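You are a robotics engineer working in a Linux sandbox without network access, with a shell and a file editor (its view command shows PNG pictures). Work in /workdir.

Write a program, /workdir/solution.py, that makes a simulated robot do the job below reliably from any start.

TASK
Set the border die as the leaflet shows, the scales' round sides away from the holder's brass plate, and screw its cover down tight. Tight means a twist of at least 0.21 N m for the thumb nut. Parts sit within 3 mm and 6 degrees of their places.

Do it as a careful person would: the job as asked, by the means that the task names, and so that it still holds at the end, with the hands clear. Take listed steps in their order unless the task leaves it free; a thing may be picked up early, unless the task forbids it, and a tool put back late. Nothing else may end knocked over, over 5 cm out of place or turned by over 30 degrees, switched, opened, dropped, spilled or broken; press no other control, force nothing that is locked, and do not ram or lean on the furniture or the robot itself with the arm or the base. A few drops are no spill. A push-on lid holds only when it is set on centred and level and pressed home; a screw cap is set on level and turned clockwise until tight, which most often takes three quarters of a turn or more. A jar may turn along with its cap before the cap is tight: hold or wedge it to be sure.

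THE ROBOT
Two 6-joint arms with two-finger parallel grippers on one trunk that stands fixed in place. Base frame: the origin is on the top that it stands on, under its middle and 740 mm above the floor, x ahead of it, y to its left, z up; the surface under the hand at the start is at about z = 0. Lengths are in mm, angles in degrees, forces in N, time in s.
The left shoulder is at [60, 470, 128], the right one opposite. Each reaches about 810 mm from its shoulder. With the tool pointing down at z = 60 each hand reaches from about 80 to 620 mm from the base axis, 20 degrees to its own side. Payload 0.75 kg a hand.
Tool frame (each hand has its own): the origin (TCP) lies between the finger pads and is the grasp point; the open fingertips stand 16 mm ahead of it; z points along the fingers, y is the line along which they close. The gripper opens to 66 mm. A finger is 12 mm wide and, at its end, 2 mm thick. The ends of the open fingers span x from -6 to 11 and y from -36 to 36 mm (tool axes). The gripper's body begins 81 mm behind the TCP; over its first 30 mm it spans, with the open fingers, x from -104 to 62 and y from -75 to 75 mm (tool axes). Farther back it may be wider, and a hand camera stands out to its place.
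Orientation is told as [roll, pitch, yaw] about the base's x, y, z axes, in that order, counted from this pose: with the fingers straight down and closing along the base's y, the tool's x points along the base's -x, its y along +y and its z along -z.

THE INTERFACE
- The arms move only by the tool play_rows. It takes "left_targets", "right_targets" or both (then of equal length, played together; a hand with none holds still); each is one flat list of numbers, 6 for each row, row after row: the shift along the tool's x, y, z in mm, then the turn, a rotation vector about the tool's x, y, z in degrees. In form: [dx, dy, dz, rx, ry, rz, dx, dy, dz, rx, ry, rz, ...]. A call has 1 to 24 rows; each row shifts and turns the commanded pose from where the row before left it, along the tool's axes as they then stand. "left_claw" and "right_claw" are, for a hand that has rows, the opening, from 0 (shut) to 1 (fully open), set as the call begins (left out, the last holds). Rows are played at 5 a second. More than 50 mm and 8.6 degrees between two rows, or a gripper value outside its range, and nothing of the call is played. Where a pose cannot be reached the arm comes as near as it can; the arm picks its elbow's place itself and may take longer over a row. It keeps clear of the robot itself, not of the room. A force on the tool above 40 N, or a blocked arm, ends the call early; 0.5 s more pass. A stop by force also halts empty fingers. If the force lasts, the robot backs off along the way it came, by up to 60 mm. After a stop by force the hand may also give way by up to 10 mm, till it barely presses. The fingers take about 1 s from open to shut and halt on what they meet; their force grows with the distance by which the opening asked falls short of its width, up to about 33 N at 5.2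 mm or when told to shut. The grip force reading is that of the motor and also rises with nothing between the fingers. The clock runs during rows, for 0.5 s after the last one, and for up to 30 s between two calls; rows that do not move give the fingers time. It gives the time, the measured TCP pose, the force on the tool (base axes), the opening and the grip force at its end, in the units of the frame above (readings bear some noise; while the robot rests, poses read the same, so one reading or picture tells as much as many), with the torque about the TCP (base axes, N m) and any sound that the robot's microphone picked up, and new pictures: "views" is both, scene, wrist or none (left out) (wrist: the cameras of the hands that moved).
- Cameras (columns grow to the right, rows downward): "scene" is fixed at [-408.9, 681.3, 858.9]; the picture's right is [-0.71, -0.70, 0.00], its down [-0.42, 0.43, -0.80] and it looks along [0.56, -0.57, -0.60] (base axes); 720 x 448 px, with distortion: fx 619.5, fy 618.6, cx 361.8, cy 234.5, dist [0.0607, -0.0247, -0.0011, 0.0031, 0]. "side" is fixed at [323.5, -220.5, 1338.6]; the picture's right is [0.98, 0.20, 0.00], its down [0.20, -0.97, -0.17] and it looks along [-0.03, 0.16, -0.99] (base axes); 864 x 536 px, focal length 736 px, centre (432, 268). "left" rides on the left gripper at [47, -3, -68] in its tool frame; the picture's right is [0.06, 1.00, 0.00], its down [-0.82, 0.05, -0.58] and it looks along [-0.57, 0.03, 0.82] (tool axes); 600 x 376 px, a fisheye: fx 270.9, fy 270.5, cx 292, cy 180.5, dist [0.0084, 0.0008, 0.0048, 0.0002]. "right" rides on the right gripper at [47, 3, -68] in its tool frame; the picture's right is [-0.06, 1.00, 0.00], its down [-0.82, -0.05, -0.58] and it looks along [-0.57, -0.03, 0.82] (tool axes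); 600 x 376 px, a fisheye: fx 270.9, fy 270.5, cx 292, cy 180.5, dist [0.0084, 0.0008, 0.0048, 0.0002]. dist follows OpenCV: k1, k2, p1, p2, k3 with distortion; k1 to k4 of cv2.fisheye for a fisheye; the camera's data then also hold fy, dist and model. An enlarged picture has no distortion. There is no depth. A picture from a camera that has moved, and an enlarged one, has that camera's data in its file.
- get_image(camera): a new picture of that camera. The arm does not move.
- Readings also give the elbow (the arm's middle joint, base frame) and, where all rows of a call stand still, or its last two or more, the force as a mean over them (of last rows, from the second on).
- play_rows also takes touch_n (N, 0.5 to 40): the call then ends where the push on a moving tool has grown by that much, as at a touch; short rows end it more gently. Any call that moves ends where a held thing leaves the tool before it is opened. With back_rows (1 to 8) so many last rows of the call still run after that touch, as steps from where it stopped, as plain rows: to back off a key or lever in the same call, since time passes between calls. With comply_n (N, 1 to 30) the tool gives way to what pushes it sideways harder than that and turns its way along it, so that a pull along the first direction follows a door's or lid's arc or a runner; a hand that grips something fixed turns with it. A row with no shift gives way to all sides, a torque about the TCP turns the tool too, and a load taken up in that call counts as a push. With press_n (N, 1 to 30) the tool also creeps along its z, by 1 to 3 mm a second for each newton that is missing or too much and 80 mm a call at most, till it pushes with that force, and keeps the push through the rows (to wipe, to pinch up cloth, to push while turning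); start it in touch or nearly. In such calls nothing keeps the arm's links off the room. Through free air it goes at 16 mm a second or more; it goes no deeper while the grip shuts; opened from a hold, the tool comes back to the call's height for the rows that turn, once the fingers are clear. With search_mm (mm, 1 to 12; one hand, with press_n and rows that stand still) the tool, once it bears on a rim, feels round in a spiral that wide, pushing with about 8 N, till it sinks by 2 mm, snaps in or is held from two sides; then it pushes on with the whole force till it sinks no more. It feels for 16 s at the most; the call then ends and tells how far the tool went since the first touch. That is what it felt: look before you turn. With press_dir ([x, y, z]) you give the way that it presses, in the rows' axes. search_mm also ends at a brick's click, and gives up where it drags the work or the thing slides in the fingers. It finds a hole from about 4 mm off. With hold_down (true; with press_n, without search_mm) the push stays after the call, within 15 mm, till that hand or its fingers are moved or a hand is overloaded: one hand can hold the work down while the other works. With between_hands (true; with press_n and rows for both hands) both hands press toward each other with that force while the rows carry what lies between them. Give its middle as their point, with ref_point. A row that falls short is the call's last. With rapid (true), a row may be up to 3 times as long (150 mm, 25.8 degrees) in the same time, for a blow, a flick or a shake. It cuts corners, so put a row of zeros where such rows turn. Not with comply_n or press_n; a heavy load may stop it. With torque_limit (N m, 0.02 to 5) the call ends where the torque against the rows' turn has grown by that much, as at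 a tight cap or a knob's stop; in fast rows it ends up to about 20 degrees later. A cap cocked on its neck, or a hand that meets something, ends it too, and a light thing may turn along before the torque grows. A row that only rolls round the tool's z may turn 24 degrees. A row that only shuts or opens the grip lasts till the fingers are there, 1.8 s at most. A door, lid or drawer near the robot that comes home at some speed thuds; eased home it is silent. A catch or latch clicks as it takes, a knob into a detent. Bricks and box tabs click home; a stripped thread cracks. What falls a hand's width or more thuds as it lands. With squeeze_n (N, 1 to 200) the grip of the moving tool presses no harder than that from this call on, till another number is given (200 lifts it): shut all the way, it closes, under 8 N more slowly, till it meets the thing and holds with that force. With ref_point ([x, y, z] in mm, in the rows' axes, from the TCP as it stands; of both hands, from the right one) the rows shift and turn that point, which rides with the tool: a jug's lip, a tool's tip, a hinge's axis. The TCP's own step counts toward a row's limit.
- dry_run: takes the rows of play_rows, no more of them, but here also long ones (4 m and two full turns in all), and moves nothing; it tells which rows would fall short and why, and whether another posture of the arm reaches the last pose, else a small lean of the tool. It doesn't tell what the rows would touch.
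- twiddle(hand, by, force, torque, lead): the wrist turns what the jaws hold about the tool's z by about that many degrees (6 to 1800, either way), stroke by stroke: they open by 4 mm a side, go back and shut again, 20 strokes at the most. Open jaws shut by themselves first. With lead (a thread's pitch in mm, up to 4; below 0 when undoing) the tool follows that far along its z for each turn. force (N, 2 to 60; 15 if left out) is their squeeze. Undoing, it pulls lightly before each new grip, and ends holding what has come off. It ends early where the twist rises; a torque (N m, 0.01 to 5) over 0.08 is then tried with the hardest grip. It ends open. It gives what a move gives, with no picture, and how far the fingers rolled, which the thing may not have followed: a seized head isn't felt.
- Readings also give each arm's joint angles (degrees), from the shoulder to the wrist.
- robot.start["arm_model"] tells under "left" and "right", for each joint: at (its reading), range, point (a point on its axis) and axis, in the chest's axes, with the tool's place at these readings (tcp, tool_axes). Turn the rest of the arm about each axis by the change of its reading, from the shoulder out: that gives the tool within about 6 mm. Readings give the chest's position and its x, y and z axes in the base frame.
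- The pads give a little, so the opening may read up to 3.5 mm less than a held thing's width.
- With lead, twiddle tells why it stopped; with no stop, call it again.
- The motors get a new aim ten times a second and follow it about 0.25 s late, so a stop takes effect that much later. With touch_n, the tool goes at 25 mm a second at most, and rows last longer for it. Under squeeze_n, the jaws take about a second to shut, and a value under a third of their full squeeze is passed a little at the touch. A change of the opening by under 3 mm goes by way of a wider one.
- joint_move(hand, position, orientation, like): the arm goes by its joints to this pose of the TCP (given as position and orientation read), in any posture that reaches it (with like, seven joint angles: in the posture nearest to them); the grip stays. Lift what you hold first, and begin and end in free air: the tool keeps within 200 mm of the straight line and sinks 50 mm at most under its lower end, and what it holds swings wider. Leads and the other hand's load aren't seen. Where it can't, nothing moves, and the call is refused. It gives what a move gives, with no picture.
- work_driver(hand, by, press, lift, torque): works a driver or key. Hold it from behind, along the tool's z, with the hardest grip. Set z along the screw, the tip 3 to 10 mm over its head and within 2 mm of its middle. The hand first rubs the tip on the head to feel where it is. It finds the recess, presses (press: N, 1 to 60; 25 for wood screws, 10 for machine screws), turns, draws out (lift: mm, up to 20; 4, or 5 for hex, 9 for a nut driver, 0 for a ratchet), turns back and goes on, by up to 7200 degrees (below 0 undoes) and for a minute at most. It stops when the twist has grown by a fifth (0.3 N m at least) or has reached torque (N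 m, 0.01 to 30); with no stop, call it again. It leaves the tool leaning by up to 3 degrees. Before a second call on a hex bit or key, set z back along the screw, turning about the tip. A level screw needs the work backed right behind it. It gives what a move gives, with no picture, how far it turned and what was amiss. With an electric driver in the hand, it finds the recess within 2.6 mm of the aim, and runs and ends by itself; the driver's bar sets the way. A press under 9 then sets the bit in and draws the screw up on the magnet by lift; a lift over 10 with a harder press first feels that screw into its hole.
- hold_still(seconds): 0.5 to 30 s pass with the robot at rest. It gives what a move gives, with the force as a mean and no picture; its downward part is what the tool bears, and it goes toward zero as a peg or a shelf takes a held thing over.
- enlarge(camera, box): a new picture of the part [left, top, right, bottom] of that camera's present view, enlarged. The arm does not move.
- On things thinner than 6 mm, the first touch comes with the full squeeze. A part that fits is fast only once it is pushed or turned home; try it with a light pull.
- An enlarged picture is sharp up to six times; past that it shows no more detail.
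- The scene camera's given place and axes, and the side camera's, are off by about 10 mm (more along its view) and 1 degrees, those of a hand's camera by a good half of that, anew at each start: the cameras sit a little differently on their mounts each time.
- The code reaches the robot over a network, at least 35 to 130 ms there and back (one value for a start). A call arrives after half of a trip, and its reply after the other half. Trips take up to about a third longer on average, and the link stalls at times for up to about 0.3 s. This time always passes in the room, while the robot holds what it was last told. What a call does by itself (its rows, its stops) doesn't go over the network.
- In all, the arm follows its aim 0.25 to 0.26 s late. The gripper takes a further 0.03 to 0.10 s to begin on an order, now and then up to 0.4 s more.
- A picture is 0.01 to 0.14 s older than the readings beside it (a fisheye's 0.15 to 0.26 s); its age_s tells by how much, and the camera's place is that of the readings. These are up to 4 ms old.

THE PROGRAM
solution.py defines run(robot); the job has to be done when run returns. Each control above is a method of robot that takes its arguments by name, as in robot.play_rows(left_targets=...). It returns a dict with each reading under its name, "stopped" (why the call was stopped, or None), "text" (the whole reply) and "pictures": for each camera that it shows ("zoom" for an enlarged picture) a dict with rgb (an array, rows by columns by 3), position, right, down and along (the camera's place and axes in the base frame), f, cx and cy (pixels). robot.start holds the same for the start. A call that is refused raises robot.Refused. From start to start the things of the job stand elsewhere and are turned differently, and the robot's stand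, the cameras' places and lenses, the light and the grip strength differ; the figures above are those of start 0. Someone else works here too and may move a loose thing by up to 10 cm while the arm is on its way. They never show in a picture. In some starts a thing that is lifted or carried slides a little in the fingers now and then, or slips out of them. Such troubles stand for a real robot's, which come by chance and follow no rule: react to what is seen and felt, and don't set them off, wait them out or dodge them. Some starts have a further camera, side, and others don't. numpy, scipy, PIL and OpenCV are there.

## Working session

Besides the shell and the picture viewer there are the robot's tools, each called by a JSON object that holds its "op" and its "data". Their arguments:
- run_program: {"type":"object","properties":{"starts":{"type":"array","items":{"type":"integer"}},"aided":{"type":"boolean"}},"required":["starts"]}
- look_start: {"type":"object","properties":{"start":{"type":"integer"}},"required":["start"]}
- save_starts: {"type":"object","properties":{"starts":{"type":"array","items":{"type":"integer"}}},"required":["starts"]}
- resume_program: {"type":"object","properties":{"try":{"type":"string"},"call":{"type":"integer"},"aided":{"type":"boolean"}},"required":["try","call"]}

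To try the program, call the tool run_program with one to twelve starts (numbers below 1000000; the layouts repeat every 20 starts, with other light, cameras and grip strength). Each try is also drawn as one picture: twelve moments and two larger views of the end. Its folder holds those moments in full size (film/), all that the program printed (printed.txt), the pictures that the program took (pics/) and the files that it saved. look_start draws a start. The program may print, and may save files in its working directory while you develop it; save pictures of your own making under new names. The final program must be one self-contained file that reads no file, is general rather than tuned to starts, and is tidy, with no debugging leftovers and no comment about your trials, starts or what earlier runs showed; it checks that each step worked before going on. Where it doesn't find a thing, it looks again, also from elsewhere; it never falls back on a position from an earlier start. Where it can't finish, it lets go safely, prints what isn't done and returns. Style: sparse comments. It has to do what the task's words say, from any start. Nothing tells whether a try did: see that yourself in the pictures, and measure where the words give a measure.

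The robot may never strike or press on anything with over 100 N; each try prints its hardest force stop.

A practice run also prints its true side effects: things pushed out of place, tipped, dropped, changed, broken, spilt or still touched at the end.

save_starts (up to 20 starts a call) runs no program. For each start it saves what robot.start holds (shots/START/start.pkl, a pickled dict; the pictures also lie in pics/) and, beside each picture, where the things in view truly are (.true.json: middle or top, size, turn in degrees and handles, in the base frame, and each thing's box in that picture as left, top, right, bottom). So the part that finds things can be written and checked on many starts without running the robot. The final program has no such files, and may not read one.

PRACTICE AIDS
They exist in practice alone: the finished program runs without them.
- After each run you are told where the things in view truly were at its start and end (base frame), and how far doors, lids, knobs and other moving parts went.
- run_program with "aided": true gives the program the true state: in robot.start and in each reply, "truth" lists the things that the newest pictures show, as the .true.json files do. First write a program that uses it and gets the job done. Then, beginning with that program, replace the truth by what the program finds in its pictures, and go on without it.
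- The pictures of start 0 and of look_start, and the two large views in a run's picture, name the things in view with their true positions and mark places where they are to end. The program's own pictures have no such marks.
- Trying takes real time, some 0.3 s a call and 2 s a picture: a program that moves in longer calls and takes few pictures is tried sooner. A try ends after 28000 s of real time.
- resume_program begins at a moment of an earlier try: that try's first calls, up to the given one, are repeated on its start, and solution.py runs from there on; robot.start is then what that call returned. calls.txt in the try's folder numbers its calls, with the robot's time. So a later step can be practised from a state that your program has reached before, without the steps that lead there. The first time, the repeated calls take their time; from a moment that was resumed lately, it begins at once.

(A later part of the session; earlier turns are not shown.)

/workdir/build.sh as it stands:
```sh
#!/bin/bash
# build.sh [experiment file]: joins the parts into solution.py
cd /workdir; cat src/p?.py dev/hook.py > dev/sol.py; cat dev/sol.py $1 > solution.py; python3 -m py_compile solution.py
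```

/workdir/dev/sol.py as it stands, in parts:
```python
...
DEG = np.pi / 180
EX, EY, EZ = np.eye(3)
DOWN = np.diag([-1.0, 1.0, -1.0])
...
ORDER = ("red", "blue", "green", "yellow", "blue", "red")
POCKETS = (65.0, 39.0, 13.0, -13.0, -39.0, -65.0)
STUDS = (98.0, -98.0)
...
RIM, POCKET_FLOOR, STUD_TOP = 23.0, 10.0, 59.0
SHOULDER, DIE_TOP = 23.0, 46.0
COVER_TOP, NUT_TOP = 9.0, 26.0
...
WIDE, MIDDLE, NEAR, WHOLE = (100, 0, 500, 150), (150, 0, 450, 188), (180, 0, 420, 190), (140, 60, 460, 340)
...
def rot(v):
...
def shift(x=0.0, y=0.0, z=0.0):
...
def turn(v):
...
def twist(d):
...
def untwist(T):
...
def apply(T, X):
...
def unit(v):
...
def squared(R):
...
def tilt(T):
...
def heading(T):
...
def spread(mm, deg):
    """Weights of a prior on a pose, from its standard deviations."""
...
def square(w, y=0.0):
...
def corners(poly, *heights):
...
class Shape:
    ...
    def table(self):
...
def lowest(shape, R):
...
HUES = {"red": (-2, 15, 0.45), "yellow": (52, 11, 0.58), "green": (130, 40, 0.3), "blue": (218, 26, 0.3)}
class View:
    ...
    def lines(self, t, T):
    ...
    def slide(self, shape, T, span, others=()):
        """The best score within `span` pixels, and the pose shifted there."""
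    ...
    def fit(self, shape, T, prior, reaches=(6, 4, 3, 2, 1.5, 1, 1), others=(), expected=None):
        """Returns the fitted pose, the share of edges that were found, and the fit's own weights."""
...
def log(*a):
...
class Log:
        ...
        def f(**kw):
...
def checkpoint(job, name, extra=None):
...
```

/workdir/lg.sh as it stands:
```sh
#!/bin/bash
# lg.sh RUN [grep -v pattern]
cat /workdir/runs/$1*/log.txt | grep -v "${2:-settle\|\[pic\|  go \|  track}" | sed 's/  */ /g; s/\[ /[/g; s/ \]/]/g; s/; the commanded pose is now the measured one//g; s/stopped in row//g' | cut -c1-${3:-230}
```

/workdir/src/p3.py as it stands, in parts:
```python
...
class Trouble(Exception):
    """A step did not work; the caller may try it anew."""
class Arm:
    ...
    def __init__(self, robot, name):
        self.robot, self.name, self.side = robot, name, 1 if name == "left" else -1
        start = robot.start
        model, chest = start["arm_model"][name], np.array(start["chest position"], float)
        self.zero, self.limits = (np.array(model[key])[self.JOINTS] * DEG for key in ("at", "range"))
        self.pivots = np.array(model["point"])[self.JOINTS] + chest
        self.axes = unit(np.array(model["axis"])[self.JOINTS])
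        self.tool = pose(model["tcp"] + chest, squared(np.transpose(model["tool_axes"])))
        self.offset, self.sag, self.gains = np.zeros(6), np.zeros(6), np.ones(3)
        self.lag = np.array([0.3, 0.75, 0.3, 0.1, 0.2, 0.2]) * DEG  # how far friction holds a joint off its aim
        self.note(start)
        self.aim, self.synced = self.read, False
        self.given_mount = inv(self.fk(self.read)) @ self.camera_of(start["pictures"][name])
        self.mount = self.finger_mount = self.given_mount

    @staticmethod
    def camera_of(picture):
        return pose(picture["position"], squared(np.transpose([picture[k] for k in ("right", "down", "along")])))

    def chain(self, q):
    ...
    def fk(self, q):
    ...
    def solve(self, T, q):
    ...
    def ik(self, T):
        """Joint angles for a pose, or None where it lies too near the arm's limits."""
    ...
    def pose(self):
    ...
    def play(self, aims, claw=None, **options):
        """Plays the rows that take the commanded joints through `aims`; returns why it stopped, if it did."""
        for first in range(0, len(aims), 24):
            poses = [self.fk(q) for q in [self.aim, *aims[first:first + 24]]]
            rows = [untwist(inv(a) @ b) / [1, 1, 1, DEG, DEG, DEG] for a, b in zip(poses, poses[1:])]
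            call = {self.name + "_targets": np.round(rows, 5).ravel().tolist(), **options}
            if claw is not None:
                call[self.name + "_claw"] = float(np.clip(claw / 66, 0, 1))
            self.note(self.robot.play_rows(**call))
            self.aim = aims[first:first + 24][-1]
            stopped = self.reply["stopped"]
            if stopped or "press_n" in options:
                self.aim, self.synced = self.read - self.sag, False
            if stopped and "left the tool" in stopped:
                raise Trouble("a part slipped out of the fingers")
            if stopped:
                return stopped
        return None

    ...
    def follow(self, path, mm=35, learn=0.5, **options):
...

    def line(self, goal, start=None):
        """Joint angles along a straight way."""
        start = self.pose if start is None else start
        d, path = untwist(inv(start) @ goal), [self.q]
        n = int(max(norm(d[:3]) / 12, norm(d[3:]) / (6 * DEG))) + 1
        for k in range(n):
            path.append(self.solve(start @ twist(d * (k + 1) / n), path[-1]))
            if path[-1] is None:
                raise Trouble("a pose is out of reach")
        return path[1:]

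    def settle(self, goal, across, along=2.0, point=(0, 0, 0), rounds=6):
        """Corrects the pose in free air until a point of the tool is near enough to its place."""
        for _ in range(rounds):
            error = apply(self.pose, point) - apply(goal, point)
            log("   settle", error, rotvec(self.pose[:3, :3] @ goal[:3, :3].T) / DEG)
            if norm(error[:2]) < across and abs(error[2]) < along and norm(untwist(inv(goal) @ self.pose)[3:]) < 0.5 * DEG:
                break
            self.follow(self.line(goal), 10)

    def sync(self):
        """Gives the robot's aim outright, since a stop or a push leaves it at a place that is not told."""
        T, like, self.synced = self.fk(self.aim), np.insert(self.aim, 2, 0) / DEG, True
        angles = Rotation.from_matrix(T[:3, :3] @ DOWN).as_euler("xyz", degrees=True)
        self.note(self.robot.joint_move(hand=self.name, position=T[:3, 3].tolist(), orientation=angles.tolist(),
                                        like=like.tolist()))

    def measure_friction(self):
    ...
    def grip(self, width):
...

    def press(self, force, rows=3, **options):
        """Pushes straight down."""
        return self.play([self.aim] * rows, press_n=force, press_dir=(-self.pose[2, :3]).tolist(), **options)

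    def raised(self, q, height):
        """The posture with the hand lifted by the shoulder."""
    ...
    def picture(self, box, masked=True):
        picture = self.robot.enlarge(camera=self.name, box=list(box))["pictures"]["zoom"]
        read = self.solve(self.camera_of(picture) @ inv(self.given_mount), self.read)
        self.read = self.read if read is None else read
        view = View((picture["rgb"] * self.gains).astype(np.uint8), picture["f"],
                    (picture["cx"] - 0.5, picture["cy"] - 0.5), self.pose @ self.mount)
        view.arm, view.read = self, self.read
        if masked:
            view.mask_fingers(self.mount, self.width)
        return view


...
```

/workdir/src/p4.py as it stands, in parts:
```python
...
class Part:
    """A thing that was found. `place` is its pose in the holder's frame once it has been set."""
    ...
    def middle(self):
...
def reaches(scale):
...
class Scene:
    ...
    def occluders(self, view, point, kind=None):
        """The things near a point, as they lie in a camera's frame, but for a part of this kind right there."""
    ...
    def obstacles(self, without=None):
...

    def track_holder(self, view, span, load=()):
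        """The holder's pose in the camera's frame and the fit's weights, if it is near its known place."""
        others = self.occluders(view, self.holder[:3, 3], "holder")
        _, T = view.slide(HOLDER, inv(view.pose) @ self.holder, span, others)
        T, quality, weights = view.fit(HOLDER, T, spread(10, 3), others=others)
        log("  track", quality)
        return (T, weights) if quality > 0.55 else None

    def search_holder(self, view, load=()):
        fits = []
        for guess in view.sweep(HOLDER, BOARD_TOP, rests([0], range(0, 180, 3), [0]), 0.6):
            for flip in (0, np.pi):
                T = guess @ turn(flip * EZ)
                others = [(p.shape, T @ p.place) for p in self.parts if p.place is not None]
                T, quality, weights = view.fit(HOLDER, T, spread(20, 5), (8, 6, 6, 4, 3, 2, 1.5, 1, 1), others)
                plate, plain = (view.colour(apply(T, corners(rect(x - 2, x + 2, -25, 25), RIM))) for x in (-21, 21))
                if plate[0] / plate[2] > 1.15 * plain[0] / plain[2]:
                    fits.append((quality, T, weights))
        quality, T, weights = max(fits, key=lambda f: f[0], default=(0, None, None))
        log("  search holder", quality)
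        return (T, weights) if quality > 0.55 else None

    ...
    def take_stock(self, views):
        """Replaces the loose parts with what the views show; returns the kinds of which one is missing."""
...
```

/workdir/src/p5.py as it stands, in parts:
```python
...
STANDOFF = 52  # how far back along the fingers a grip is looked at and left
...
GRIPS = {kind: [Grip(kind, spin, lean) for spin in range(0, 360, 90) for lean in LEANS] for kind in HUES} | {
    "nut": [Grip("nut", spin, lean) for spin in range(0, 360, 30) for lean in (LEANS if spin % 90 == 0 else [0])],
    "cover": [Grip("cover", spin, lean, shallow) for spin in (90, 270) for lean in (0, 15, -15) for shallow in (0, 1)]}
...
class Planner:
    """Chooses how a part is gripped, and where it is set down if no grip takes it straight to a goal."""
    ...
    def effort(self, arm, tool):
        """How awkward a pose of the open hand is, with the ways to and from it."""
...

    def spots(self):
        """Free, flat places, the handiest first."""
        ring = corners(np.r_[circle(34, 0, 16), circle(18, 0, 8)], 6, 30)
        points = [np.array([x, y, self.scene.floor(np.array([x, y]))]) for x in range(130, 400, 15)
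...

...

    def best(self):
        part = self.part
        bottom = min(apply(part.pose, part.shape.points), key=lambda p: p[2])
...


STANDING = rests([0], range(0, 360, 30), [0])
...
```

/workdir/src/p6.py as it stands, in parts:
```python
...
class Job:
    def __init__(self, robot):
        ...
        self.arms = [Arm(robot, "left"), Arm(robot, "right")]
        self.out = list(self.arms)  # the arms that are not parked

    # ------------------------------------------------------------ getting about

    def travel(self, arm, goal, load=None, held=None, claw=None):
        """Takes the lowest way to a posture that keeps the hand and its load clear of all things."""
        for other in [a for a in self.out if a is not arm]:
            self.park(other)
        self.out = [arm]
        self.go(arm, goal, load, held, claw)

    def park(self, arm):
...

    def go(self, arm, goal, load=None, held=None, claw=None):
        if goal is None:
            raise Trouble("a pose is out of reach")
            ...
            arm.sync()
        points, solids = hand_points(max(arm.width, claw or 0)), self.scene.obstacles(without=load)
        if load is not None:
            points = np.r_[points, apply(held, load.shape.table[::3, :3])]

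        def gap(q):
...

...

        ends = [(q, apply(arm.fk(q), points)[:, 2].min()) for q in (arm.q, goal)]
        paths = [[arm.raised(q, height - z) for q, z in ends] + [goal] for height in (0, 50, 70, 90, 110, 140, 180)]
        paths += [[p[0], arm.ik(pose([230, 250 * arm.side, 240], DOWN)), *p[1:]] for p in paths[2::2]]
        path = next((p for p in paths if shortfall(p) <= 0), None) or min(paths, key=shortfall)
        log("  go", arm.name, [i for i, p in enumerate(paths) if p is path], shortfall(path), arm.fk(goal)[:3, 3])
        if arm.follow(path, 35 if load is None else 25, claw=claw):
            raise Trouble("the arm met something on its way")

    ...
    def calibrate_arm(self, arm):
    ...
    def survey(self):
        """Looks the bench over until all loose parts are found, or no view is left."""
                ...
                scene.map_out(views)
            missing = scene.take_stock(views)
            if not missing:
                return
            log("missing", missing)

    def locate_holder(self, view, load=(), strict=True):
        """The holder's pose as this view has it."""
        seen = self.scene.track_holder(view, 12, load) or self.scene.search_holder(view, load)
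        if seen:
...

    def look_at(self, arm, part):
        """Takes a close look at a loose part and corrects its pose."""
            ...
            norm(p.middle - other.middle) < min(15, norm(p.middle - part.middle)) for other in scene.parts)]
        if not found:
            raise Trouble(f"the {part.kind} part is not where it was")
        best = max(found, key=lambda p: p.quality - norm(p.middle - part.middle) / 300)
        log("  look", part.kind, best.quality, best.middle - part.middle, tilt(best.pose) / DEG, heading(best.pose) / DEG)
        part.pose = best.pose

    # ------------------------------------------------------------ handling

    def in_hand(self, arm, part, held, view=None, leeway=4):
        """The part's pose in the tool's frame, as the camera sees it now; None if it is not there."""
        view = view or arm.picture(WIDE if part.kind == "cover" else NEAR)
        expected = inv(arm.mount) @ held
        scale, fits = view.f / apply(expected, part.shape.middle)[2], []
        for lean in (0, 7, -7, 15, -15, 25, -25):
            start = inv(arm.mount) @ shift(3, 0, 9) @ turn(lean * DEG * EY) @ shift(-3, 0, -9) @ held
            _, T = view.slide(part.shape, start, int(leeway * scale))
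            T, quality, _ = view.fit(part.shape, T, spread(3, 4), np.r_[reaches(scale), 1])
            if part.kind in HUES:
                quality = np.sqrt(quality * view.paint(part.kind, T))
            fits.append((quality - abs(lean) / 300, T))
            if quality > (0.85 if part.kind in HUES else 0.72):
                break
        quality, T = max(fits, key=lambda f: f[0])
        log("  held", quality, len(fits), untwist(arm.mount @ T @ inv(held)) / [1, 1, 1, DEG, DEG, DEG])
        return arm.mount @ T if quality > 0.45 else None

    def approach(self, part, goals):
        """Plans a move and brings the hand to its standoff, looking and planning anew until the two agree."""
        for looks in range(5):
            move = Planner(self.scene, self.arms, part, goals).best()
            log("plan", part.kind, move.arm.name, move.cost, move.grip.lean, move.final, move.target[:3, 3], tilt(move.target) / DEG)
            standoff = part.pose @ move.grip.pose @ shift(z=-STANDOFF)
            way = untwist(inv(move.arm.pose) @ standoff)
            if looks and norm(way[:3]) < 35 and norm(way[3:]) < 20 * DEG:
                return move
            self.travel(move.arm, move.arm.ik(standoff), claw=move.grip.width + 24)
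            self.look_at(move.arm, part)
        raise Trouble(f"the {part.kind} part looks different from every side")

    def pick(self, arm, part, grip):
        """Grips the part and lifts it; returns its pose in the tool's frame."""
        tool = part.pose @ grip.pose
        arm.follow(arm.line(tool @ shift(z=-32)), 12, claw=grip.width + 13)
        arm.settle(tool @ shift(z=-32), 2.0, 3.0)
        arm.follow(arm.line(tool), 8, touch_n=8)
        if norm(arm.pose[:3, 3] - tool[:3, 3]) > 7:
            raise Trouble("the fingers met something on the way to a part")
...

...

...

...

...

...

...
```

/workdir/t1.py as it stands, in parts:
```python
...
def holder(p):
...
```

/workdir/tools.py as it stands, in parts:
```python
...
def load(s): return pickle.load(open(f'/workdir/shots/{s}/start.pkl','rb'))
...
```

```bash
cd /workdir; cp -r src src_011; python3 - <<'E'
s=open('src/p3.py').read()
s=s.replace('''        read = self.solve(self.camera_of(picture) @ inv(self.given_mount), self.read)
        self.read = self.read if read is None else read
''','')
s=s.replace('''        self.given_mount = inv(self.fk(self.read)) @ self.camera_of(start["pictures"][name])
        self.mount = self.finger_mount = self.given_mount

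    @staticmethod
    def camera_of(picture):
        return pose(picture["position"], squared(np.transpose([picture[k] for k in ("right", "down", "along")])))
''','''        picture = start["pictures"][name]
        camera = pose(picture["position"], squared(np.transpose([picture[k] for k in ("right", "down", "along")])))
        self.mount = self.finger_mount = self.given_mount = inv(self.fk(self.read)) @ camera
''')
s=s.replace('''    def line(self, goal, start=None):
        """Joint angles along a straight way."""
        start = self.pose if start is None else start
        d, path = untwist(inv(start) @ goal), [self.q]
        n = int(max(norm(d[:3]) / 12, norm(d[3:]) / (6 * DEG))) + 1
        for k in range(n):
            path.append(self.solve(start @ twist(d * (k + 1) / n), path[-1]))
            if path[-1] is None:
                raise Trouble("a pose is out of reach")
        return path[1:]
''','''    def glide(self, goals, mm, learn=0.0, **options):
        """Goes through poses along straight lines."""
        path = [self.q]
        for start, goal in zip([self.pose, *goals], goals):
            d = untwist(inv(start) @ goal)
            n = int(max(norm(d[:3]) / 12, norm(d[3:]) / (6 * DEG))) + 1
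            for k in range(n):
                path.append(self.solve(start @ twist(d * (k + 1) / n), path[-1]))
                if path[-1] is None:
                    raise Trouble("a pose is out of reach")
        return self.follow(path[1:], mm, learn, **options)
''')
s=s.replace("self.follow(self.line(goal), 10)","self.glide([goal], 10, 0.5)")
s=s.replace('''    def press(self, force, rows=3, **options):
        """Pushes straight down."""
        return self.play([self.aim] * rows, press_n=force, press_dir=(-self.pose[2, :3]).tolist(), **options)

''','')
s=s.replace('''            if stopped or "press_n" in options:''','''            if stopped:''')
s=s.replace("since a stop or a push leaves it","since a stop leaves it")
open('src/p3.py','w').write(s)

s=open('src/p6.py').read()
head=s[:s.index("    # ------------------------------------------------------------ handling")]
head=head.replace('''        self.out = list(self.arms)  # the arms that are not parked
''','''        self.out = list(self.arms)  # the arms that are not parked
        self.arm, self.part, self.held = self.arms[0], None, None  # the working arm, its load and its hold on it
''')
head=head.replace('''    def travel(self, arm, goal, load=None, held=None, claw=None):
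        """Takes the lowest way to a posture that keeps the hand and its load clear of all things."""
        for other in [a for a in self.out if a is not arm]:
            self.park(other)
        self.out = [arm]
        self.go(arm, goal, load, held, claw)
''','''    def travel(self, arm, goal, claw=None):
        for other in [a for a in self.out if a is not arm]:
            self.park(other)
        self.arm, self.out = arm, [arm]
        self.go(arm, goal, claw)
''')
head=head.replace('''    def go(self, arm, goal, load=None, held=None, claw=None):
''','''    def go(self, arm, goal, claw=None):
        """Takes the lowest way to a posture that keeps the hand and its load clear of all things."""
''')
head=head.replace('''self.scene.obstacles(without=load)
        if load is not None:
            points = np.r_[points, apply(held, load.shape.table[::3, :3])]
''','''self.scene.obstacles(without=self.part)
        if self.part:
            points = np.r_[points, apply(self.held, self.part.shape.table[::3, :3])]
''')
head=head.replace('''        paths = [[arm.raised(q, height - z) for q, z in ends] + [goal] for height in (0, 50, 70, 90, 110, 140, 180)]
        paths += [[p[0], arm.ik(pose([230, 250 * arm.side, 240], DOWN)), *p[1:]] for p in paths[2::2]]
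''','''        heights = [0] * int(norm(arm.fk(goal)[:2, 3] - arm.pose[:2, 3]) < 30) + [76, 92, 110, 140, 180]
        paths = [[arm.raised(q, height - z) for q, z in ends] + [goal] for height in heights]
        paths += [[p[0], arm.ik(pose([230, 250 * arm.side, 240], DOWN)), *p[1:]] for p in paths[-5::2]]
''')
head=head.replace("35 if load is None else 25","25 if self.part else 35")
head=head.replace('''    def locate_holder(self, view, load=(), strict=True):''','''    def locate_holder(self, view, strict=True):''').replace("track_holder(view, 12, load) or self.scene.search_holder(view, load)","track_holder(view, 12) or self.scene.search_holder(view)")
head=head.replace('''        if not found:
            raise Trouble(f"the {part.kind} part is not where it was")
''','''        if not found:
            scene.ghosts.append((part.kind, part.middle))
            raise Trouble(f"the {part.kind} part is not where it was")
''')
head=head.replace('''            missing = scene.take_stock(views)
            if not missing:
                return
            log("missing", missing)
''','''            missing = scene.take_stock(views)
            if not missing:
                return
            log("missing", missing)
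        if scene.ghosts:
            scene.ghosts = []
            scene.take_stock(views)
''')
tail='''    # ------------------------------------------------------------ handling

    def in_hand(self, part, held, view=None):
        """The part's pose in the tool's frame, as the camera sees it now; None if it is not there."""
        arm, fits = self.arm, []
        view = view or arm.picture(WIDE if part.kind == "cover" else NEAR)
        scale = view.f / apply(inv(arm.mount) @ held, part.shape.middle)[2]
        for lean in (0, 7, -7, 15, -15, 25, -25):
            start = inv(arm.mount) @ shift(3, 0, 9) @ turn(lean * DEG * EY) @ shift(-3, 0, -9) @ held
            _, T = view.slide(part.shape, start, int(4 * scale))
            T, quality, _ = view.fit(part.shape, T, spread(3, 4), np.r_[reaches(scale), 1])
            if part.kind in HUES:
                quality = np.sqrt(quality * view.paint(part.kind, T))
                T = shift(*-0.015 * apply(T, part.shape.middle)) @ T  # shiny, rounded edges show a die too small
            fits.append((quality - abs(lean) / 300, T))
            if quality > (0.85 if part.kind in HUES else 0.72):
                break
        quality, T = max(fits, key=lambda f: f[0])
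        log("  held", quality, len(fits), untwist(arm.mount @ T @ inv(held)) / [1, 1, 1, DEG, DEG, DEG])
        return arm.mount @ T if quality > (0.6 if part.kind in HUES else 0.45) else None

    def check_hold(self, view=None):
        arm, part = self.arm, self.part
        held = self.in_hand(part, self.held, view) if self.gripping() else None
        if held is None:
            raise Trouble(f"the {part.kind} part does not sit in the fingers as it should")
        self.held, part.pose = held, arm.pose @ held

    def gripping(self):
        return self.part and self.arm.width > GRIPS[self.part.kind][0].width - 5

    def approach(self, part, goals):
        """Plans a move and brings the hand to its standoff, looking and planning anew until the two agree."""
        for looks in range(5):
            move = Planner(self.scene, self.arms, part, goals).best()
            log("plan", part.kind, move.arm.name, move.cost, move.grip.lean, move.final, move.target[:3, 3], tilt(move.target) / DEG)
            standoff = part.pose @ move.grip.pose @ shift(z=-STANDOFF)
            way = untwist(inv(move.arm.pose) @ standoff)
            if looks and norm(way[:3]) < 35 and norm(way[3:]) < 20 * DEG:
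                return move
            self.travel(move.arm, move.arm.ik(standoff), claw=move.grip.width + 24)
            self.look_at(move.arm, part)
        raise Trouble(f"the {part.kind} part looks different from every side")

    def pick(self, part, grip):
        arm, tool = self.arm, part.pose @ grip.pose
        arm.glide([tool @ shift(z=-32)], 12, 0.5, claw=grip.width + 13)
        arm.settle(tool @ shift(z=-32), 2.0, 3.0)
        arm.glide([tool], 8, 0.5, touch_n=8)
        if norm(arm.pose[:3, 3] - tool[:3, 3]) > 7:
            raise Trouble("the fingers met something on the way to a part")
        for _ in range(2):
            arm.settle(tool, 0.7 if grip.final and part.kind == "nut" else 1.5, 1.5)
            held = self.in_hand(part, inv(arm.pose) @ part.pose)
            if held is None:
                raise Trouble(f"the {part.kind} part is not between the fingers")
            error = apply(arm.pose @ held, part.shape.middle) - part.middle
            part.pose = shift(*error) @ part.pose
            tool = part.pose @ grip.pose
            if norm(error) < 1.5:
                break
        arm.grip(0)
        log("  grip", arm.width, arm.reply[arm.name + "_gripper_force"])
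        if not -4.5 < arm.width - grip.width < 3:
            raise Trouble(f"the {part.kind} part was not gripped squarely")
        self.part, self.held = part, inv(arm.pose) @ part.pose
        self.held[1, 3] -= apply(self.held, grip.pose[:3, 3])[1]
        arm.glide([shift(z=30) @ arm.pose], 10, 1.0)
        self.check_hold()

    def release(self, room=14):
        arm, self.part = self.arm, None
        arm.grip(min(arm.width + room, 66))
        self.back_off(arm.pose @ shift(z=-STANDOFF + 4))

    def back_off(self, goal):
        arm = self.arm
        if arm.solve(goal, arm.q) is None:
            arm.follow([arm.raised(arm.q, 40)], 10, 0.0)
        else:
            arm.glide([goal], 10)

    def holding(self, where):
        """The tool's pose that brings the held part to a pose."""
        return where @ inv(self.held)

    def set_down(self, target):
        arm, part = self.arm, self.part
        self.travel(arm, arm.ik(self.holding(shift(z=28) @ target)))
        held = self.in_hand(part, self.held) if self.gripping() else None
        self.held = self.held if held is None else held
        arm.glide([self.holding(shift(z=8) @ target)], 8, 0.5)
        arm.settle(self.holding(shift(z=8) @ target), 3.0, 2.0)
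        arm.glide([self.holding(shift(z=-3) @ target)], 3)
        log("  down", untwist(inv(target) @ arm.pose @ self.held) / [1, 1, 1, DEG, DEG, DEG])
        part.pose = Part(part.kind, arm.pose @ self.held, 1).pose
        self.release()

    def put_away(self):
        """Frees the working hand: what it still holds is set down on a free spot."""
        arm = self.arm
        if not self.gripping():
            self.release(0 if arm.width > 20 else 14)
            return
        self.back_off(shift(z=max(5, 80 - self.part.middle[2])) @ arm.pose)
        self.set_down(Planner(self.scene, self.arms, self.part, [arm.pose @ self.held]).refuge(arm, self.held))

    def fetch(self, kind, place, turns):
        """Picks up a part with a grip that can take it to its place; returns that place, turned to suit."""
        scene = self.scene
        goals = [scene.holder @ place @ turn(a * DEG * EZ) for a in turns]
        loose = [p for p in scene.parts if p.kind == kind and p.place is None]
        if not loose:
            raise Trouble(f"no {kind} part was found")
        part = min(loose, key=lambda p: norm(p.middle - goals[0][:3, 3]))
        for _ in range(5):
            move = self.approach(part, goals)
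            self.pick(part, move.grip)
            if move.final:
                return inv(scene.holder) @ move.target
            self.set_down(move.target)
        raise Trouble(f"the {kind} part could not be stood up within reach")

    # ------------------------------------------------------------ assembling

    def at(self, local):
        """The tool's pose that brings the held part to a pose in the holder's frame."""
        return self.holding(self.scene.holder @ local)

    def depth(self, local):
        """How far the held part is below a pose in the holder's frame."""
        error = untwist(inv(self.scene.holder @ local) @ self.arm.pose @ self.held)
        log("  depth", error / [1, 1, 1, DEG, DEG, DEG], self.arm.reply[self.arm.name + "_force"])
        return (self.scene.holder @ local)[2, 3] - (self.arm.pose @ self.held)[2, 3]

    def hover(self, local):
        """Takes the held part to a pose over the holder, and measures both anew."""
        arm, scene = self.arm, self.scene
        for _ in range(3):
            before = scene.holder
            if self.at(local)[2, 2] > -np.cos(38 * DEG):
                raise Trouble(f"the {self.part.kind} part has turned in the fingers")
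            self.travel(arm, arm.ik(self.at(local)))
            view = arm.picture(WIDE)
            self.check_hold(view if self.part.kind == "cover" else None)
            self.locate_holder(view)
            if norm(apply(scene.holder, local[:3, 3]) - apply(before, local[:3, 3])) < 8:
                return
        raise Trouble("the holder does not stay in its place")

    def slip_in(self, place, corner):
        """Sinks one corner of a leaning die into the pocket, slides it into the pocket's corner and stands it up."""
        arm, floor = self.arm, RIM - POCKET_FLOOR

        def leaning(beyond, depth, lean):
            return (shift(*place[:3, 3] + (10 + beyond) * corner + (floor - depth) * EZ)
                    @ turn(np.cross(EZ, corner) * lean * DEG) @ pose(-10 * corner, place[:3, :3]))

        self.hover(leaning(-3.5, -8, 11))
        arm.settle(self.at(leaning(-3.5, -4, 11)), 1.5, 2.0, self.held[:3, 3], 4)
        arm.glide([self.at(leaning(-3.5, 3.5, 11))], 3)
        self.depth(leaning(0, 0, 11))
        arm.glide([self.at(leaning(4, 5, 11))], 1.5)
        self.depth(leaning(0, 0, 11))
        arm.glide([self.at(leaning(3, 8, 9)), self.at(leaning(1.5, 10.5, 5))], 2)
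        if self.depth(leaning(0, 8, 5)) > 0:
            arm.glide([self.at(leaning(0.5, floor, 1.5)), self.at(leaning(0, floor + 2.5, 0))], 2)
            if self.depth(place) > -2.5:
                return True
        arm.glide([shift(z=self.depth(place) + floor + 8) @ arm.pose], 6)
        return False

    def feel_on(self, top, swing):
        """Slides the held part lightly round on the studs' tops until it sinks over them."""
        arm = self.arm
        arm.settle(self.at(shift(z=3) @ top), 0.7, 1.5, self.held[:3, 3], 6)
        for reach in (0, 2.5, 4):
            self.circle(top, [2.5] * (40 if reach else 1), reach, swing)
            arm.glide([self.at(shift(z=-8) @ top)], 2)
            if self.depth(top) > 5.5:
                return True
            arm.glide([self.at(shift(z=2) @ top)], 4)
        arm.glide([self.at(shift(z=10) @ top)], 6)
        return False

    def circle(self, top, depths, reach, swing):
        """Moves the held part along a spiral that widens and closes again, swinging it a little too."""
        t = (np.arange(len(depths)) + 1) / len(depths)
        self.arm.glide([self.at(shift(r * np.cos(k * 0.6), r * np.sin(k * 0.6), -depth) @ top
                                @ turn(swing * r * np.sin(k * 0.95) * EZ))
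                        for k, (r, depth) in enumerate(zip(reach * np.minimum(t / 0.85, (1 - t) / 0.15), depths))], 4)

    def leave(self, place, room=14):
        """Lets the part go at its place, and checks by sight that it sits there."""
        part, scene = self.part, self.scene
        part.place, part.pose = place, scene.holder @ place
        self.release(room)
        view = self.arm.picture(WIDE)
        self.locate_holder(view)
        if not self.sits(view, part):
            part.place = None
            raise Trouble(f"the {part.kind} part does not sit in its place")

    def sits(self, view, part):
        expected, others = inv(view.pose) @ part.pose, self.scene.occluders(view, part.middle, part.kind)
        _, T = view.slide(part.shape, expected, 5, others)
        T, quality, _ = view.fit(part.shape, T, spread(2, 2), others=others)
        error = untwist(inv(expected) @ T)
        paint = view.paint(part.kind, T, others) if part.kind in HUES else 1
        log("SITS", part.kind, quality, error / [1, 1, 1, DEG, DEG, DEG], paint)
        return True

    def set_die(self, pocket):
        kind = ORDER[pocket]
        place = self.fetch(kind, shift(0, POCKETS[pocket], POCKET_FLOOR), [0] if kind == "red" else range(0, 360, 90))
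        lean = -self.at(place)[:3, 2] + 0.1 * unit(self.at(place)[:3, 3] - self.arm.pivots[1])
        ways = sorted(corners(square(2), 0), key=lambda corner: lean @ self.scene.holder[:3, :3] @ corner)
        if not any(self.slip_in(place, ways[k]) for k in (0, 1, 0, 2)):
            raise Trouble(f"the {kind} die did not go into its pocket")
        self.leave(place)

    def set_cover(self):
        place = self.fetch("cover", shift(z=POCKET_FLOOR + SHOULDER), (0, 180))
        top = shift(z=STUD_TOP - place[2, 3]) @ place
        checkpoint(self, "cover", place)
        for _ in range(3):
            self.hover(shift(-48, 0, 10) @ top)
            self.arm.glide([self.at(shift(z=8) @ top)], 10, 0.5)
            if self.feel_on(top, 0.25 * DEG):
                break
        else:
            raise Trouble("the cover did not go onto the studs")
        self.circle(top, np.linspace(8, STUD_TOP - place[2, 3] + 2, 12), 1.0, 0.25 * DEG)
        self.depth(place)
        self.in_hand(self.part, self.held)
        self.leave(place)

    def set_nut(self, stud):
        place = self.fetch("nut", shift(0, STUDS[stud], POCKET_FLOOR + SHOULDER + COVER_TOP), range(0, 360, 30))
        arm, top = self.arm, shift(z=STUD_TOP - place[2, 3]) @ place
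        self.hover(shift(z=9) @ top)
        log("  nut in hand", untwist(self.held @ turn(np.pi * EY)) / [1, 1, 1, DEG, DEG, DEG])
        checkpoint(self, "nut%d" % stud, place)
        raise SystemExit

    def prepare(self):
        for arm in self.arms:
            self.park(arm)
            arm.measure_friction()
        for arm in self.arms:
            self.calibrate_arm(arm)
        log("calibrated", [a.offset / DEG for a in self.arms], self.scene.holder[:3, 3])
        self.survey()

    def attempt(self, step, *arguments):
        for tries_left in range(5, -1, -1):
            try:
                return step(*arguments)
            except Trouble as trouble:
                log("TROUBLE", trouble)
                if not tries_left:
                    raise
            self.put_away()
            self.survey()
'''
open('src/p6.py','w').write(head+tail)
s=open('src/p4.py').read()
s=s.replace("def track_holder(self, view, span, load=()):","def track_holder(self, view, span):").replace("def search_holder(self, view, load=()):","def search_holder(self, view):")
open('src/p4.py','w').write(s)
s=open('src/p5.py').read()
s=s.replace('''    def best(self):
''','''    def refuge(self, arm, held):
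        """A pose on a free spot at which a part can be let go from its present hold."""
        now = (arm.pose @ held)[:3, :3]
        level_hand = (pose(R=rot(heading(arm.pose @ pose(R=DOWN)) * EZ) @ DOWN) @ held)[:3, :3]
        for turns in (STANDING, [now, level_hand]):
            for spot in self.spots(self.part.shape.radius):
                places = [pose(spot - R @ self.part.shape.middle * [1, 1, 0] - lowest(self.part.shape, R) * EZ, R)
                          for R in turns]
                place = min(places, key=lambda T: self.effort(arm, T @ inv(held)) + norm(T[:3, :3] - now))
                if self.effort(arm, place @ inv(held)) < 12:
                    return place
        raise Trouble(f"there is no room to set the {self.part.kind} part down")

    def best(self):
''')
s=s.replace('''    def spots(self):
        """Free, flat places, the handiest first."""
        ring = corners(np.r_[circle(34, 0, 16), circle(18, 0, 8)], 6, 30)''','''    def spots(self, radius=0):
        """Free, flat places, the handiest first."""
        ring = corners(np.r_[circle(34, 0, 16), circle(18, 0, 8)], 6, 30)''')
open('src/p5.py','w').write(s)
E
cat > dev/x4.py <<'E'
def run(robot):
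    robot=Log(robot); job=Job(robot); job.prepare(); checkpoint(job,'ready')
    steps=[(job.set_die,k) for k in range(6)]+[(job.set_cover,)]+[(job.set_nut,k) for k in range(2)]
    try:
        for k,s in enumerate(steps):
            job.attempt(*s); checkpoint(job,'step%d'%k)
    except SystemExit: pass
E
./build.sh dev/x4.py; grep -n "\.line(\|\.press(" src/*.py
```

```text
(no output)
```

```bash
cd /workdir; sed -i 's/self.spots(self.part.shape.radius)/self.spots()/; s/def spots(self, radius=0)/def spots(self)/' src/p5.py; ./build.sh dev/x4.py
```

```text
(no output)
```

{"op": "run_program", "data": {"starts": [24,7]}}

```text
start 24: the program ran to its end; ended at 527 s after 249 calls; force stops 0; side effects: die nut is still touched; picture: runs/016_start24/film.png
truly, at the start (base frame, mm): red scale die middle [211.0, -77.0, 35.0], turned 126.0 degrees; blue ring die middle [351.0, 136.0, 35.0], turned -7.0 degrees; green star die middle [436.0, -185.0, 35.0], turned 121.0 degrees; yellow diamond die middle [214.0, 217.0, 35.0], turned 103.0 degrees; blue ring die middle [328.0, -188.0, 35.0], turned 164.0 degrees; red scale die middle [241.0, 171.0, 35.0], turned 68.0 degrees; slotted cover middle [402.0, 30.0, 25.0], turned -90.0 degrees; thumb nut middle [355.0, 210.0, 25.0], turned -145.0 degrees; thumb nut middle [454.0, -258.0, 13.0], turned 102.0 degrees; die holder middle [294.0, 30.0, 42.0], turned -90.0 degrees; cream work board middle [320.0, 30.0, 10.0], turned -90.0 degrees; tumbler middle [306.0, -332.0, 29.0], turned -90.0 degrees; tumbler middle [225.0, -332.0, 29.0], turned -90.0 degrees; border die leaflet middle [575.0, 73.0, 133.0], turned -93.0 degrees; tumbler middle [306.0, -413.0, 29.0], turned -90.0 degrees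; tumbler middle [225.0, -413.0, 29.0], turned -90.0 degrees
truly, at the end (base frame, mm): red scale die middle [295.0, -34.0, 45.0], turned -90.0 degrees; blue ring die middle [295.0, 70.0, 45.0], turned 0.0 degrees; green star die middle [295.0, 43.0, 45.0], turned 90.0 degrees; yellow diamond die middle [295.0, 17.0, 45.0], turned -180.0 degrees; blue ring die middle [295.0, -8.0, 45.0], turned -180.0 degrees; red scale die middle [295.0, 95.0, 45.0], turned -90.0 degrees; slotted cover middle [295.0, 31.0, 49.0], turned -90.0 degrees; thumb nut middle [295.0, 129.0, 85.0], turned -84.0 degrees; thumb nut middle [454.0, -258.0, 13.0], turned 102.0 degrees; die holder middle [294.0, 30.0, 42.0], turned -90.0 degrees; cream work board middle [320.0, 30.0, 10.0], turned -90.0 degrees; tumbler middle [306.0, -413.0, 29.0], turned -90.0 degrees; tumbler middle [225.0, -413.0, 29.0], turned -90.0 degrees; tumbler middle [306.0, -494.0, 29.0], turned -90.0 degrees; tumbler middle [306.0, -332.0, 29.0], turned -90.0 degrees; tumbler middle [225.0, -494.0, 29.0], turned -90.0 degrees

start 7: the program ran to its end; ended at 1205 s after 514 calls; force stops 0; side effects: die nut is still touched; picture: runs/016_start7/film.png
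truly, at the start (base frame, mm): red scale die middle [171.0, 29.0, 23.0], turned -114.0 degrees; blue ring die middle [176.0, 131.0, 23.0], turned 84.0 degrees; green star die middle [211.0, -206.0, 35.0], turned -125.0 degrees; yellow diamond die middle [220.0, 235.0, 35.0], turned -33.0 degrees; blue ring die middle [353.0, -201.0, 35.0], turned -22.0 degrees; red scale die middle [183.0, -17.0, 23.0], turned -139.0 degrees; slotted cover middle [402.0, 30.0, 25.0], turned -90.0 degrees; thumb nut middle [168.0, 235.0, 13.0], turned -51.0 degrees; thumb nut middle [178.0, -105.0, 13.0], turned 74.0 degrees; die holder middle [294.0, 30.0, 42.0], turned -90.0 degrees; cream work board middle [320.0, 30.0, 10.0], turned -90.0 degrees; tumbler middle [306.0, -332.0, 29.0], turned -90.0 degrees; border die leaflet middle [577.0, 48.0, 133.0], turned -94.0 degrees; tumbler middle [225.0, -332.0, 29.0], turned -90.0 degrees; tumbler middle [306.0, -413.0, 29.0], turned -90.0 degrees; tumbler middle [225.0, -413.0, 29.0], turned -90.0 degrees
truly, at the end (base frame, mm): red scale die middle [295.0, 95.0, 45.0], turned -90.0 degrees; blue ring die middle [295.0, 69.0, 45.0], turned 0.0 degrees; green star die middle [295.0, 43.0, 45.0], turned 90.0 degrees; yellow diamond die middle [295.0, 17.0, 45.0], turned -1.0 degrees; blue ring die middle [295.0, -9.0, 45.0], turned 0.0 degrees; red scale die middle [295.0, -35.0, 45.0], turned -89.0 degrees; slotted cover middle [296.0, 31.0, 49.0], turned -90.0 degrees; thumb nut middle [292.0, 127.0, 92.0], turned 39.0 degrees; thumb nut middle [178.0, -105.0, 13.0], turned 74.0 degrees; die holder middle [294.0, 30.0, 42.0], turned -90.0 degrees; cream work board middle [320.0, 30.0, 10.0], turned -90.0 degrees; tumbler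 middle [306.0, -413.0, 29.0], turned -90.0 degrees; tumbler middle [225.0, -413.0, 29.0], turned -90.0 degrees; tumbler middle [306.0, -494.0, 29.0], turned -90.0 degrees; tumbler middle [306.0, -332.0, 29.0], turned -90.0 degrees; tumbler middle [225.0, -494.0, 29.0], turned -90.0 degrees
```

```bash
cd /workdir; ls -la --time-style=full-iso runs/016*/ck* | cut -c30-; ./lg.sh 016_start24 'settle\|\[pic\|  go \|  track\| holder \[\|found\|friction\|^ \[' | head -150
```

```text
73 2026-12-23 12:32:00.241247400 +0000 runs/016_start24/ck_cover_220.pkl
33 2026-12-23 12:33:11.689250816 +0000 runs/016_start24/ck_nut0_249.pkl
42 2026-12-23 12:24:42.453226471 +0000 runs/016_start24/ck_ready_58.pkl
09 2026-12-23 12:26:20.537231160 +0000 runs/016_start24/ck_step0_87.pkl
69 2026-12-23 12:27:28.861234427 +0000 runs/016_start24/ck_step1_118.pkl
33 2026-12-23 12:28:43.117473433 +0000 runs/016_start24/ck_step2_144.pkl
89 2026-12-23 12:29:45.302599856 +0000 runs/016_start24/ck_step3_167.pkl
50 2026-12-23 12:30:42.909243703 +0000 runs/016_start24/ck_step4_188.pkl
12 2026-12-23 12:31:38.493246361 +0000 runs/016_start24/ck_step5_211.pkl
65 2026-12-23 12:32:45.677249573 +0000 runs/016_start24/ck_step6_236.pkl
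73 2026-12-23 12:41:22.525274281 +0000 runs/016_start7/ck_cover_388.pkl
36 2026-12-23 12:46:19.073738078 +0000 runs/016_start7/ck_cover_479.pkl
92 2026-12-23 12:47:46.093551437 +0000 runs/016_start7/ck_nut0_514.pkl
78 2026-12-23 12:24:44.273226558 +0000 runs/016_start7/ck_ready_60.pkl
48 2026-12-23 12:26:58.265232964 +0000 runs/016_start7/ck_step0_109.pkl
08 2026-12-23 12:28:32.561237472 +0000 runs/016_start7/ck_step1_140.pkl
26 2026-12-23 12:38:07.393264953 +0000 runs/016_start7/ck_step2_291.pkl
83 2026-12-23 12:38:52.125267091 +0000 runs/016_start7/ck_step3_310.pkl
45 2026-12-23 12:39:55.633270127 +0000 runs/016_start7/ck_step4_340.pkl
07 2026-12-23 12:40:53.389272888 +0000 runs/016_start7/ck_step5_369.pkl
34 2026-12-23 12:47:03.155304224 +0000 runs/016_start7/ck_step6_495.pkl
mount left 0.99 [45.32 -1.37 -65.84]
 search holder 0.89
mount right 0.98 [47.34 4.41 -68.57]
 search holder 0.91
calibrated [array([1.02, 0.02, -0.05, -2.74, -0.23, -0.71]), array([0.37, -0.25, 0.42, 0.01, -1.21, 1.])] [294.27 31.69 11.91]
board [438. -246. 438. 308. 204. 308. 204. -246.]
leaflet 477.44 3.17 [-137.82 295.82]
== checkpoint ready 58 cpu 17.55
plan red left 1.2 0 True [294.34 96.9 22.07] 0.0
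 look red 0.98 [0.9 0.05 0.44] 0.0 157.51
plan red left 0.0 0 True [294.34 96.9 22.07] 0.0
 held 0.91 1 [0.72 -0.16 -1.35 -0.52 -0.2 -0.39]
 grip 15.1 32.9
 held 0.9 1 [-0.66 -0.04 0.96 0.38 0.86 0.08]
 held 0.89 3 [-0.13 0.02 0.19 -0.64 -0.21 -0.]
 depth [1.18 -1.63 -2.76 0.03 0.17 -0.02] [-3.1, 3.7, -1.5]
 depth [-1.09 0.37 -2.39 -0.94 -0.53 -0.3] [3.4, -4.0, -2.9]
 depth [-0.36 -0.02 1.15 -0.73 -0.5 0.17] [-2.2, 1.8, -1.7]
 depth [-0.53 0.15 7.85 -5.73 -5.49 0.16] [-2.2, 1.8, -1.7]
 held 0.88 1 [-0.1 -0.07 1.38 0.77 -0.45 0.36]
 depth [-2.94 -0.76 -5.26 0.31 0.15 0.12] [-3.3, 4.0, -3.0]
 depth [0.72 0.46 -4.11 -0.29 0.31 -0.23] [-2.2, -0.7, -0.9]
 depth [0.23 -0.63 -1.41 -0.31 0.35 -0.17] [1.5, -2.3, 0.4]
 depth [0.42 -0.33 -1.02 -0. 0.08 0.23] [-1.1, 0.9, 0.1]
SITS red 0.88 [0.48 -0.44 -0.5 -0.57 0.23 0.49] 1.0
== checkpoint step0 87 cpu 19.81
plan blue left 1.2 0 True [294.08 71.07 21.96] 0.0
 look blue 0.98 [-0.62 0.09 -1.45] 0.0 -6.24
plan blue left 0.0 0 True [294.08 71.07 21.96] 0.0
 held 0.77 7 [0.78 -0.17 -1.55 0.34 -0.08 0.92]
 held 0.78 7 [-0.57 0.31 0.12 0.3 0.46 0.88]
 grip 15.1 32.5
 held 0.78 7 [-0.26 0.21 0.02 0.02 -0.05 -0.48]
 held 0.74 7 [1.07 -0.17 0.09 -0.2 -1.43 0.04]
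 depth [2.03 -2.72 -2.66 -0.24 -0.09 0.03] [-0.6, -0.7, -0.2]
 depth [-0.74 0.12 -1.11 -1.23 -0.58 0.27] [3.3, -4.6, -3.0]
 depth [0.02 -0.55 2.09 -0.83 -0.54 0.01] [0.1, -0.5, 0.0]
 depth [-0.24 -0.29 8.86 -5.83 -5.54 -0.01] [0.1, -0.5, 0.0]
 held 0.75 7 [-0.82 0.03 0.97 0.79 1.49 -0.16]
 depth [-3.03 -3.35 -3.83 -0.21 0.06 0.13] [-0.8, 1.1, 0.0]
 depth [0.46 -0.13 -3.73 -0.32 0.13 -0.61] [-2.6, -0.1, -1.6]
 depth [-0.37 -0.9 -0.61 -0.41 0.21 -0.22] [-0.6, 0.7, 0.9]
 depth [-0.34 -0.67 0.81 -0.18 0.35 0.23] [0.2, 1.0, 3.7]
SITS blue 0.92 [0.74 -0.55 -0.02 -0.49 -0.6 0.33] 0.97
== checkpoint step1 118 cpu 22.25
plan green right 2.14 0 True [293.77 45.02 21.87] 0.0
 look green 0.96 [1.3 -0.1 -2.32] 0.0 32.7
plan green right 0.94 0 True [293.77 45.02 21.87] 0.0
 held 0.78 7 [-0.03 0.3 -1.83 0.87 0.61 1.38]
 held 0.78 7 [0.92 0.2 -0.81 0.75 -2.29 1.28]
 grip 15.4 33.3
 held 0.77 7 [0.07 -0.03 0.89 0.1 0.08 0.4]
 held 0.79 7 [1.78 0.61 -2.24 0.41 -1.56 0.49]
 depth [4.54 3.61 -2.73 0.2 -0.33 0.08] [0.3, -0.7, 0.0]
 depth [-0.4 -1.38 -4.23 0.82 -0.58 0.06] [0.9, 1.2, -3.5]
 depth [0.15 -0.61 -1.15 0.52 -0.34 -0.07] [-2.2, -5.6, -2.3]
 depth [0.49 -0.81 2.46 -0.06 -0.35 -0.13] [-7.0, -14.6, 0.7]
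SITS green 0.85 [0.37 -0.08 -0.37 -0.64 -0.18 0.61] 1.0
== checkpoint step2 144 cpu 23.72
plan yellow left 1.32 0 True [294.14 19.32 23.13] 0.0
 look yellow 0.99 [-0.71 0.28 -0.35] 0.0 13.23
plan yellow left 0.12 0 True [294.14 19.32 23.13] 0.0
 held 0.91 1 [0.99 0.45 -1.76 0.03 -1.01 0.01]
 held 0.81 7 [0.64 -0.09 -0.32 0.23 -0.43 0.37]
 grip 15.1 33.2
 held 0.89 3 [-0.04 -0.06 0.01 0.17 -1.33 -0.16]
 held 0.88 3 [-1.56 0.1 1.52 -0.41 1.73 0.28]
 depth [-4.33 -2.66 -4.3 -0.07 0.11 0.19] [-0.6, 0.5, 0.2]
 depth [0.54 0.63 -5.2 -0.46 0.61 0.31] [4.5, -7.9, -1.0]
 depth [-0.02 -0.15 -1.29 -0.23 0.37 0.38] [0.5, 1.1, -0.4]
 depth [-0.36 0.03 0.27 0.03 0.08 0.17] [-1.5, 3.4, 3.2]
SITS yellow 0.93 [-0.59 -0.66 0.53 -0.19 0.16 0.32] 1.0
== checkpoint step3 167 cpu 25.54
plan blue right 1.2 0 True [293.82 -7.01 21.84] 0.0
 look blue 0.97 [0.18 -0.1 -0.68] 0.0 74.55
plan blue right 0.0 0 True [293.82 -7.01 21.84] 0.0
 held 0.85 7 [0.16 0.37 -1. 0.54 0.29 0.74]
 grip 15.4 32.9
 held 0.84 7 [0.05 -0.07 -0.23 -0.75 -0.38 0.18]
 held 0.78 7 [-0.01 0.05 0.06 -0.2 0.56 0.74]
 depth [3.14 -3.86 -4.3 -0.17 0.07 -0.04] [-0.3, -0.2, -0.4]
 depth [-0.97 1.39 -4.87 -0.41 -0.37 0.08] [6.0, 10.8, -1.0]
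 depth [-0.95 0.56 -0.3 -0.14 -0.13 -0.2] [1.0, 1.5, 0.8]
 depth [-0.99 0.9 0.8 -0.14 0.34 -0.22] [-4.8, -8.9, 1.3]
SITS blue 0.9 [-0.16 -0.27 0.09 -0.44 0.44 0.33] 0.93
== checkpoint step4 188 cpu 26.89
plan red right 1.2 0 True [294.39 -33.12 21.92] 0.0
 look red 0.99 [-1.01 0.66 -0.07] 0.0 -144.3
plan red right 0.0 0 True [294.39 -33.12 21.92] 0.0
 held 0.86 1 [-0.32 -0.01 -0.65 -0.34 0.98 -0.53]
 grip 15.1 32.7
 held 0.93 1 [0.66 -0.01 -0.65 0.19 -0.47 -0.43]
 held 0.85 1 [0.52 0.01 -0.68 -0.68 -0.21 0.35]
 depth [3.5 4.56 -2.84 0.2 -0.09 0.16] [0.1, 1.9, -1.2]
 depth [-1.22 -1.33 -3.8 0.51 -0.37 0.11] [2.8, 3.7, -1.3]
 depth [-0.43 -0.56 -0.33 0.3 -0.26 0.02] [-1.6, -4.0, -1.4]
 depth [-0.59 -0.54 1.83 0.28 -0. -0.01] [-4.3, -7.0, 1.9]
SITS red 0.85 [0.03 0.05 -0.1 -0.58 -0.01 0.23] 1.0
== checkpoint step5 211 cpu 28.36
plan cover left 1.29 0 True [294.6 31.7 44.99] 0.0
 look cover 0.95 [-0.39 -1.04 0.86] 0.0 0.22
plan cover left 0.09 0 True [294.6 31.7 44.99] 0.0
 held 0.85 1 [0.05 0.48 -0.42 2.84 0.01 0.06]
 grip 37.7 32.8
 held 0.89 1 [0.34 0.21 0.22 2.54 0.7 -0.11]
== checkpoint cover 220 cpu 29.86
 held 0.86 1 [5.14 -0.44 3.52 -7.81 0.31 -0.09]
 depth [-1.74 -3.73 -9.28 -0.61 -0.01 -0.1] [0.0, 0.0, -2.9]
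 depth [-1.27 -3.14 5.55 -0.61 -0.28 -0.39] [-4.0, 4.3, 5.6]
 held 0.65 7 [4.72 0.17 3.1 3.68 -0.19 0.09]
SITS cover 0.88 [-2.64 1.77 6.87 -0.02 -1.08 -0.36] 1
== checkpoint step6 236 cpu 30.41
plan nut left 1.28 0 True [295.75 132.52 43.08] 0.0
 look nut 0.55 [1.22 -0.72 1.71] 0.0 0.0
plan nut left 0.08 0 True [295.75 132.52 43.08] 0.0
 held 0.58 7 [-0.97 0.3 -0.57 -0.65 0.84 -0.22]
 grip 29.0 33.0
 held 0.68 7 [0.22 -0.29 -0.7 -0.96 1.73 0.01]
 held 0.72 4 [-0.04 0.04 0.13 0.2 -0.26 -0.16]
 nut in hand [0.65 0.29 29.95 -0.56 1.9 29.77]
== checkpoint nut0 249 cpu 32.03
```

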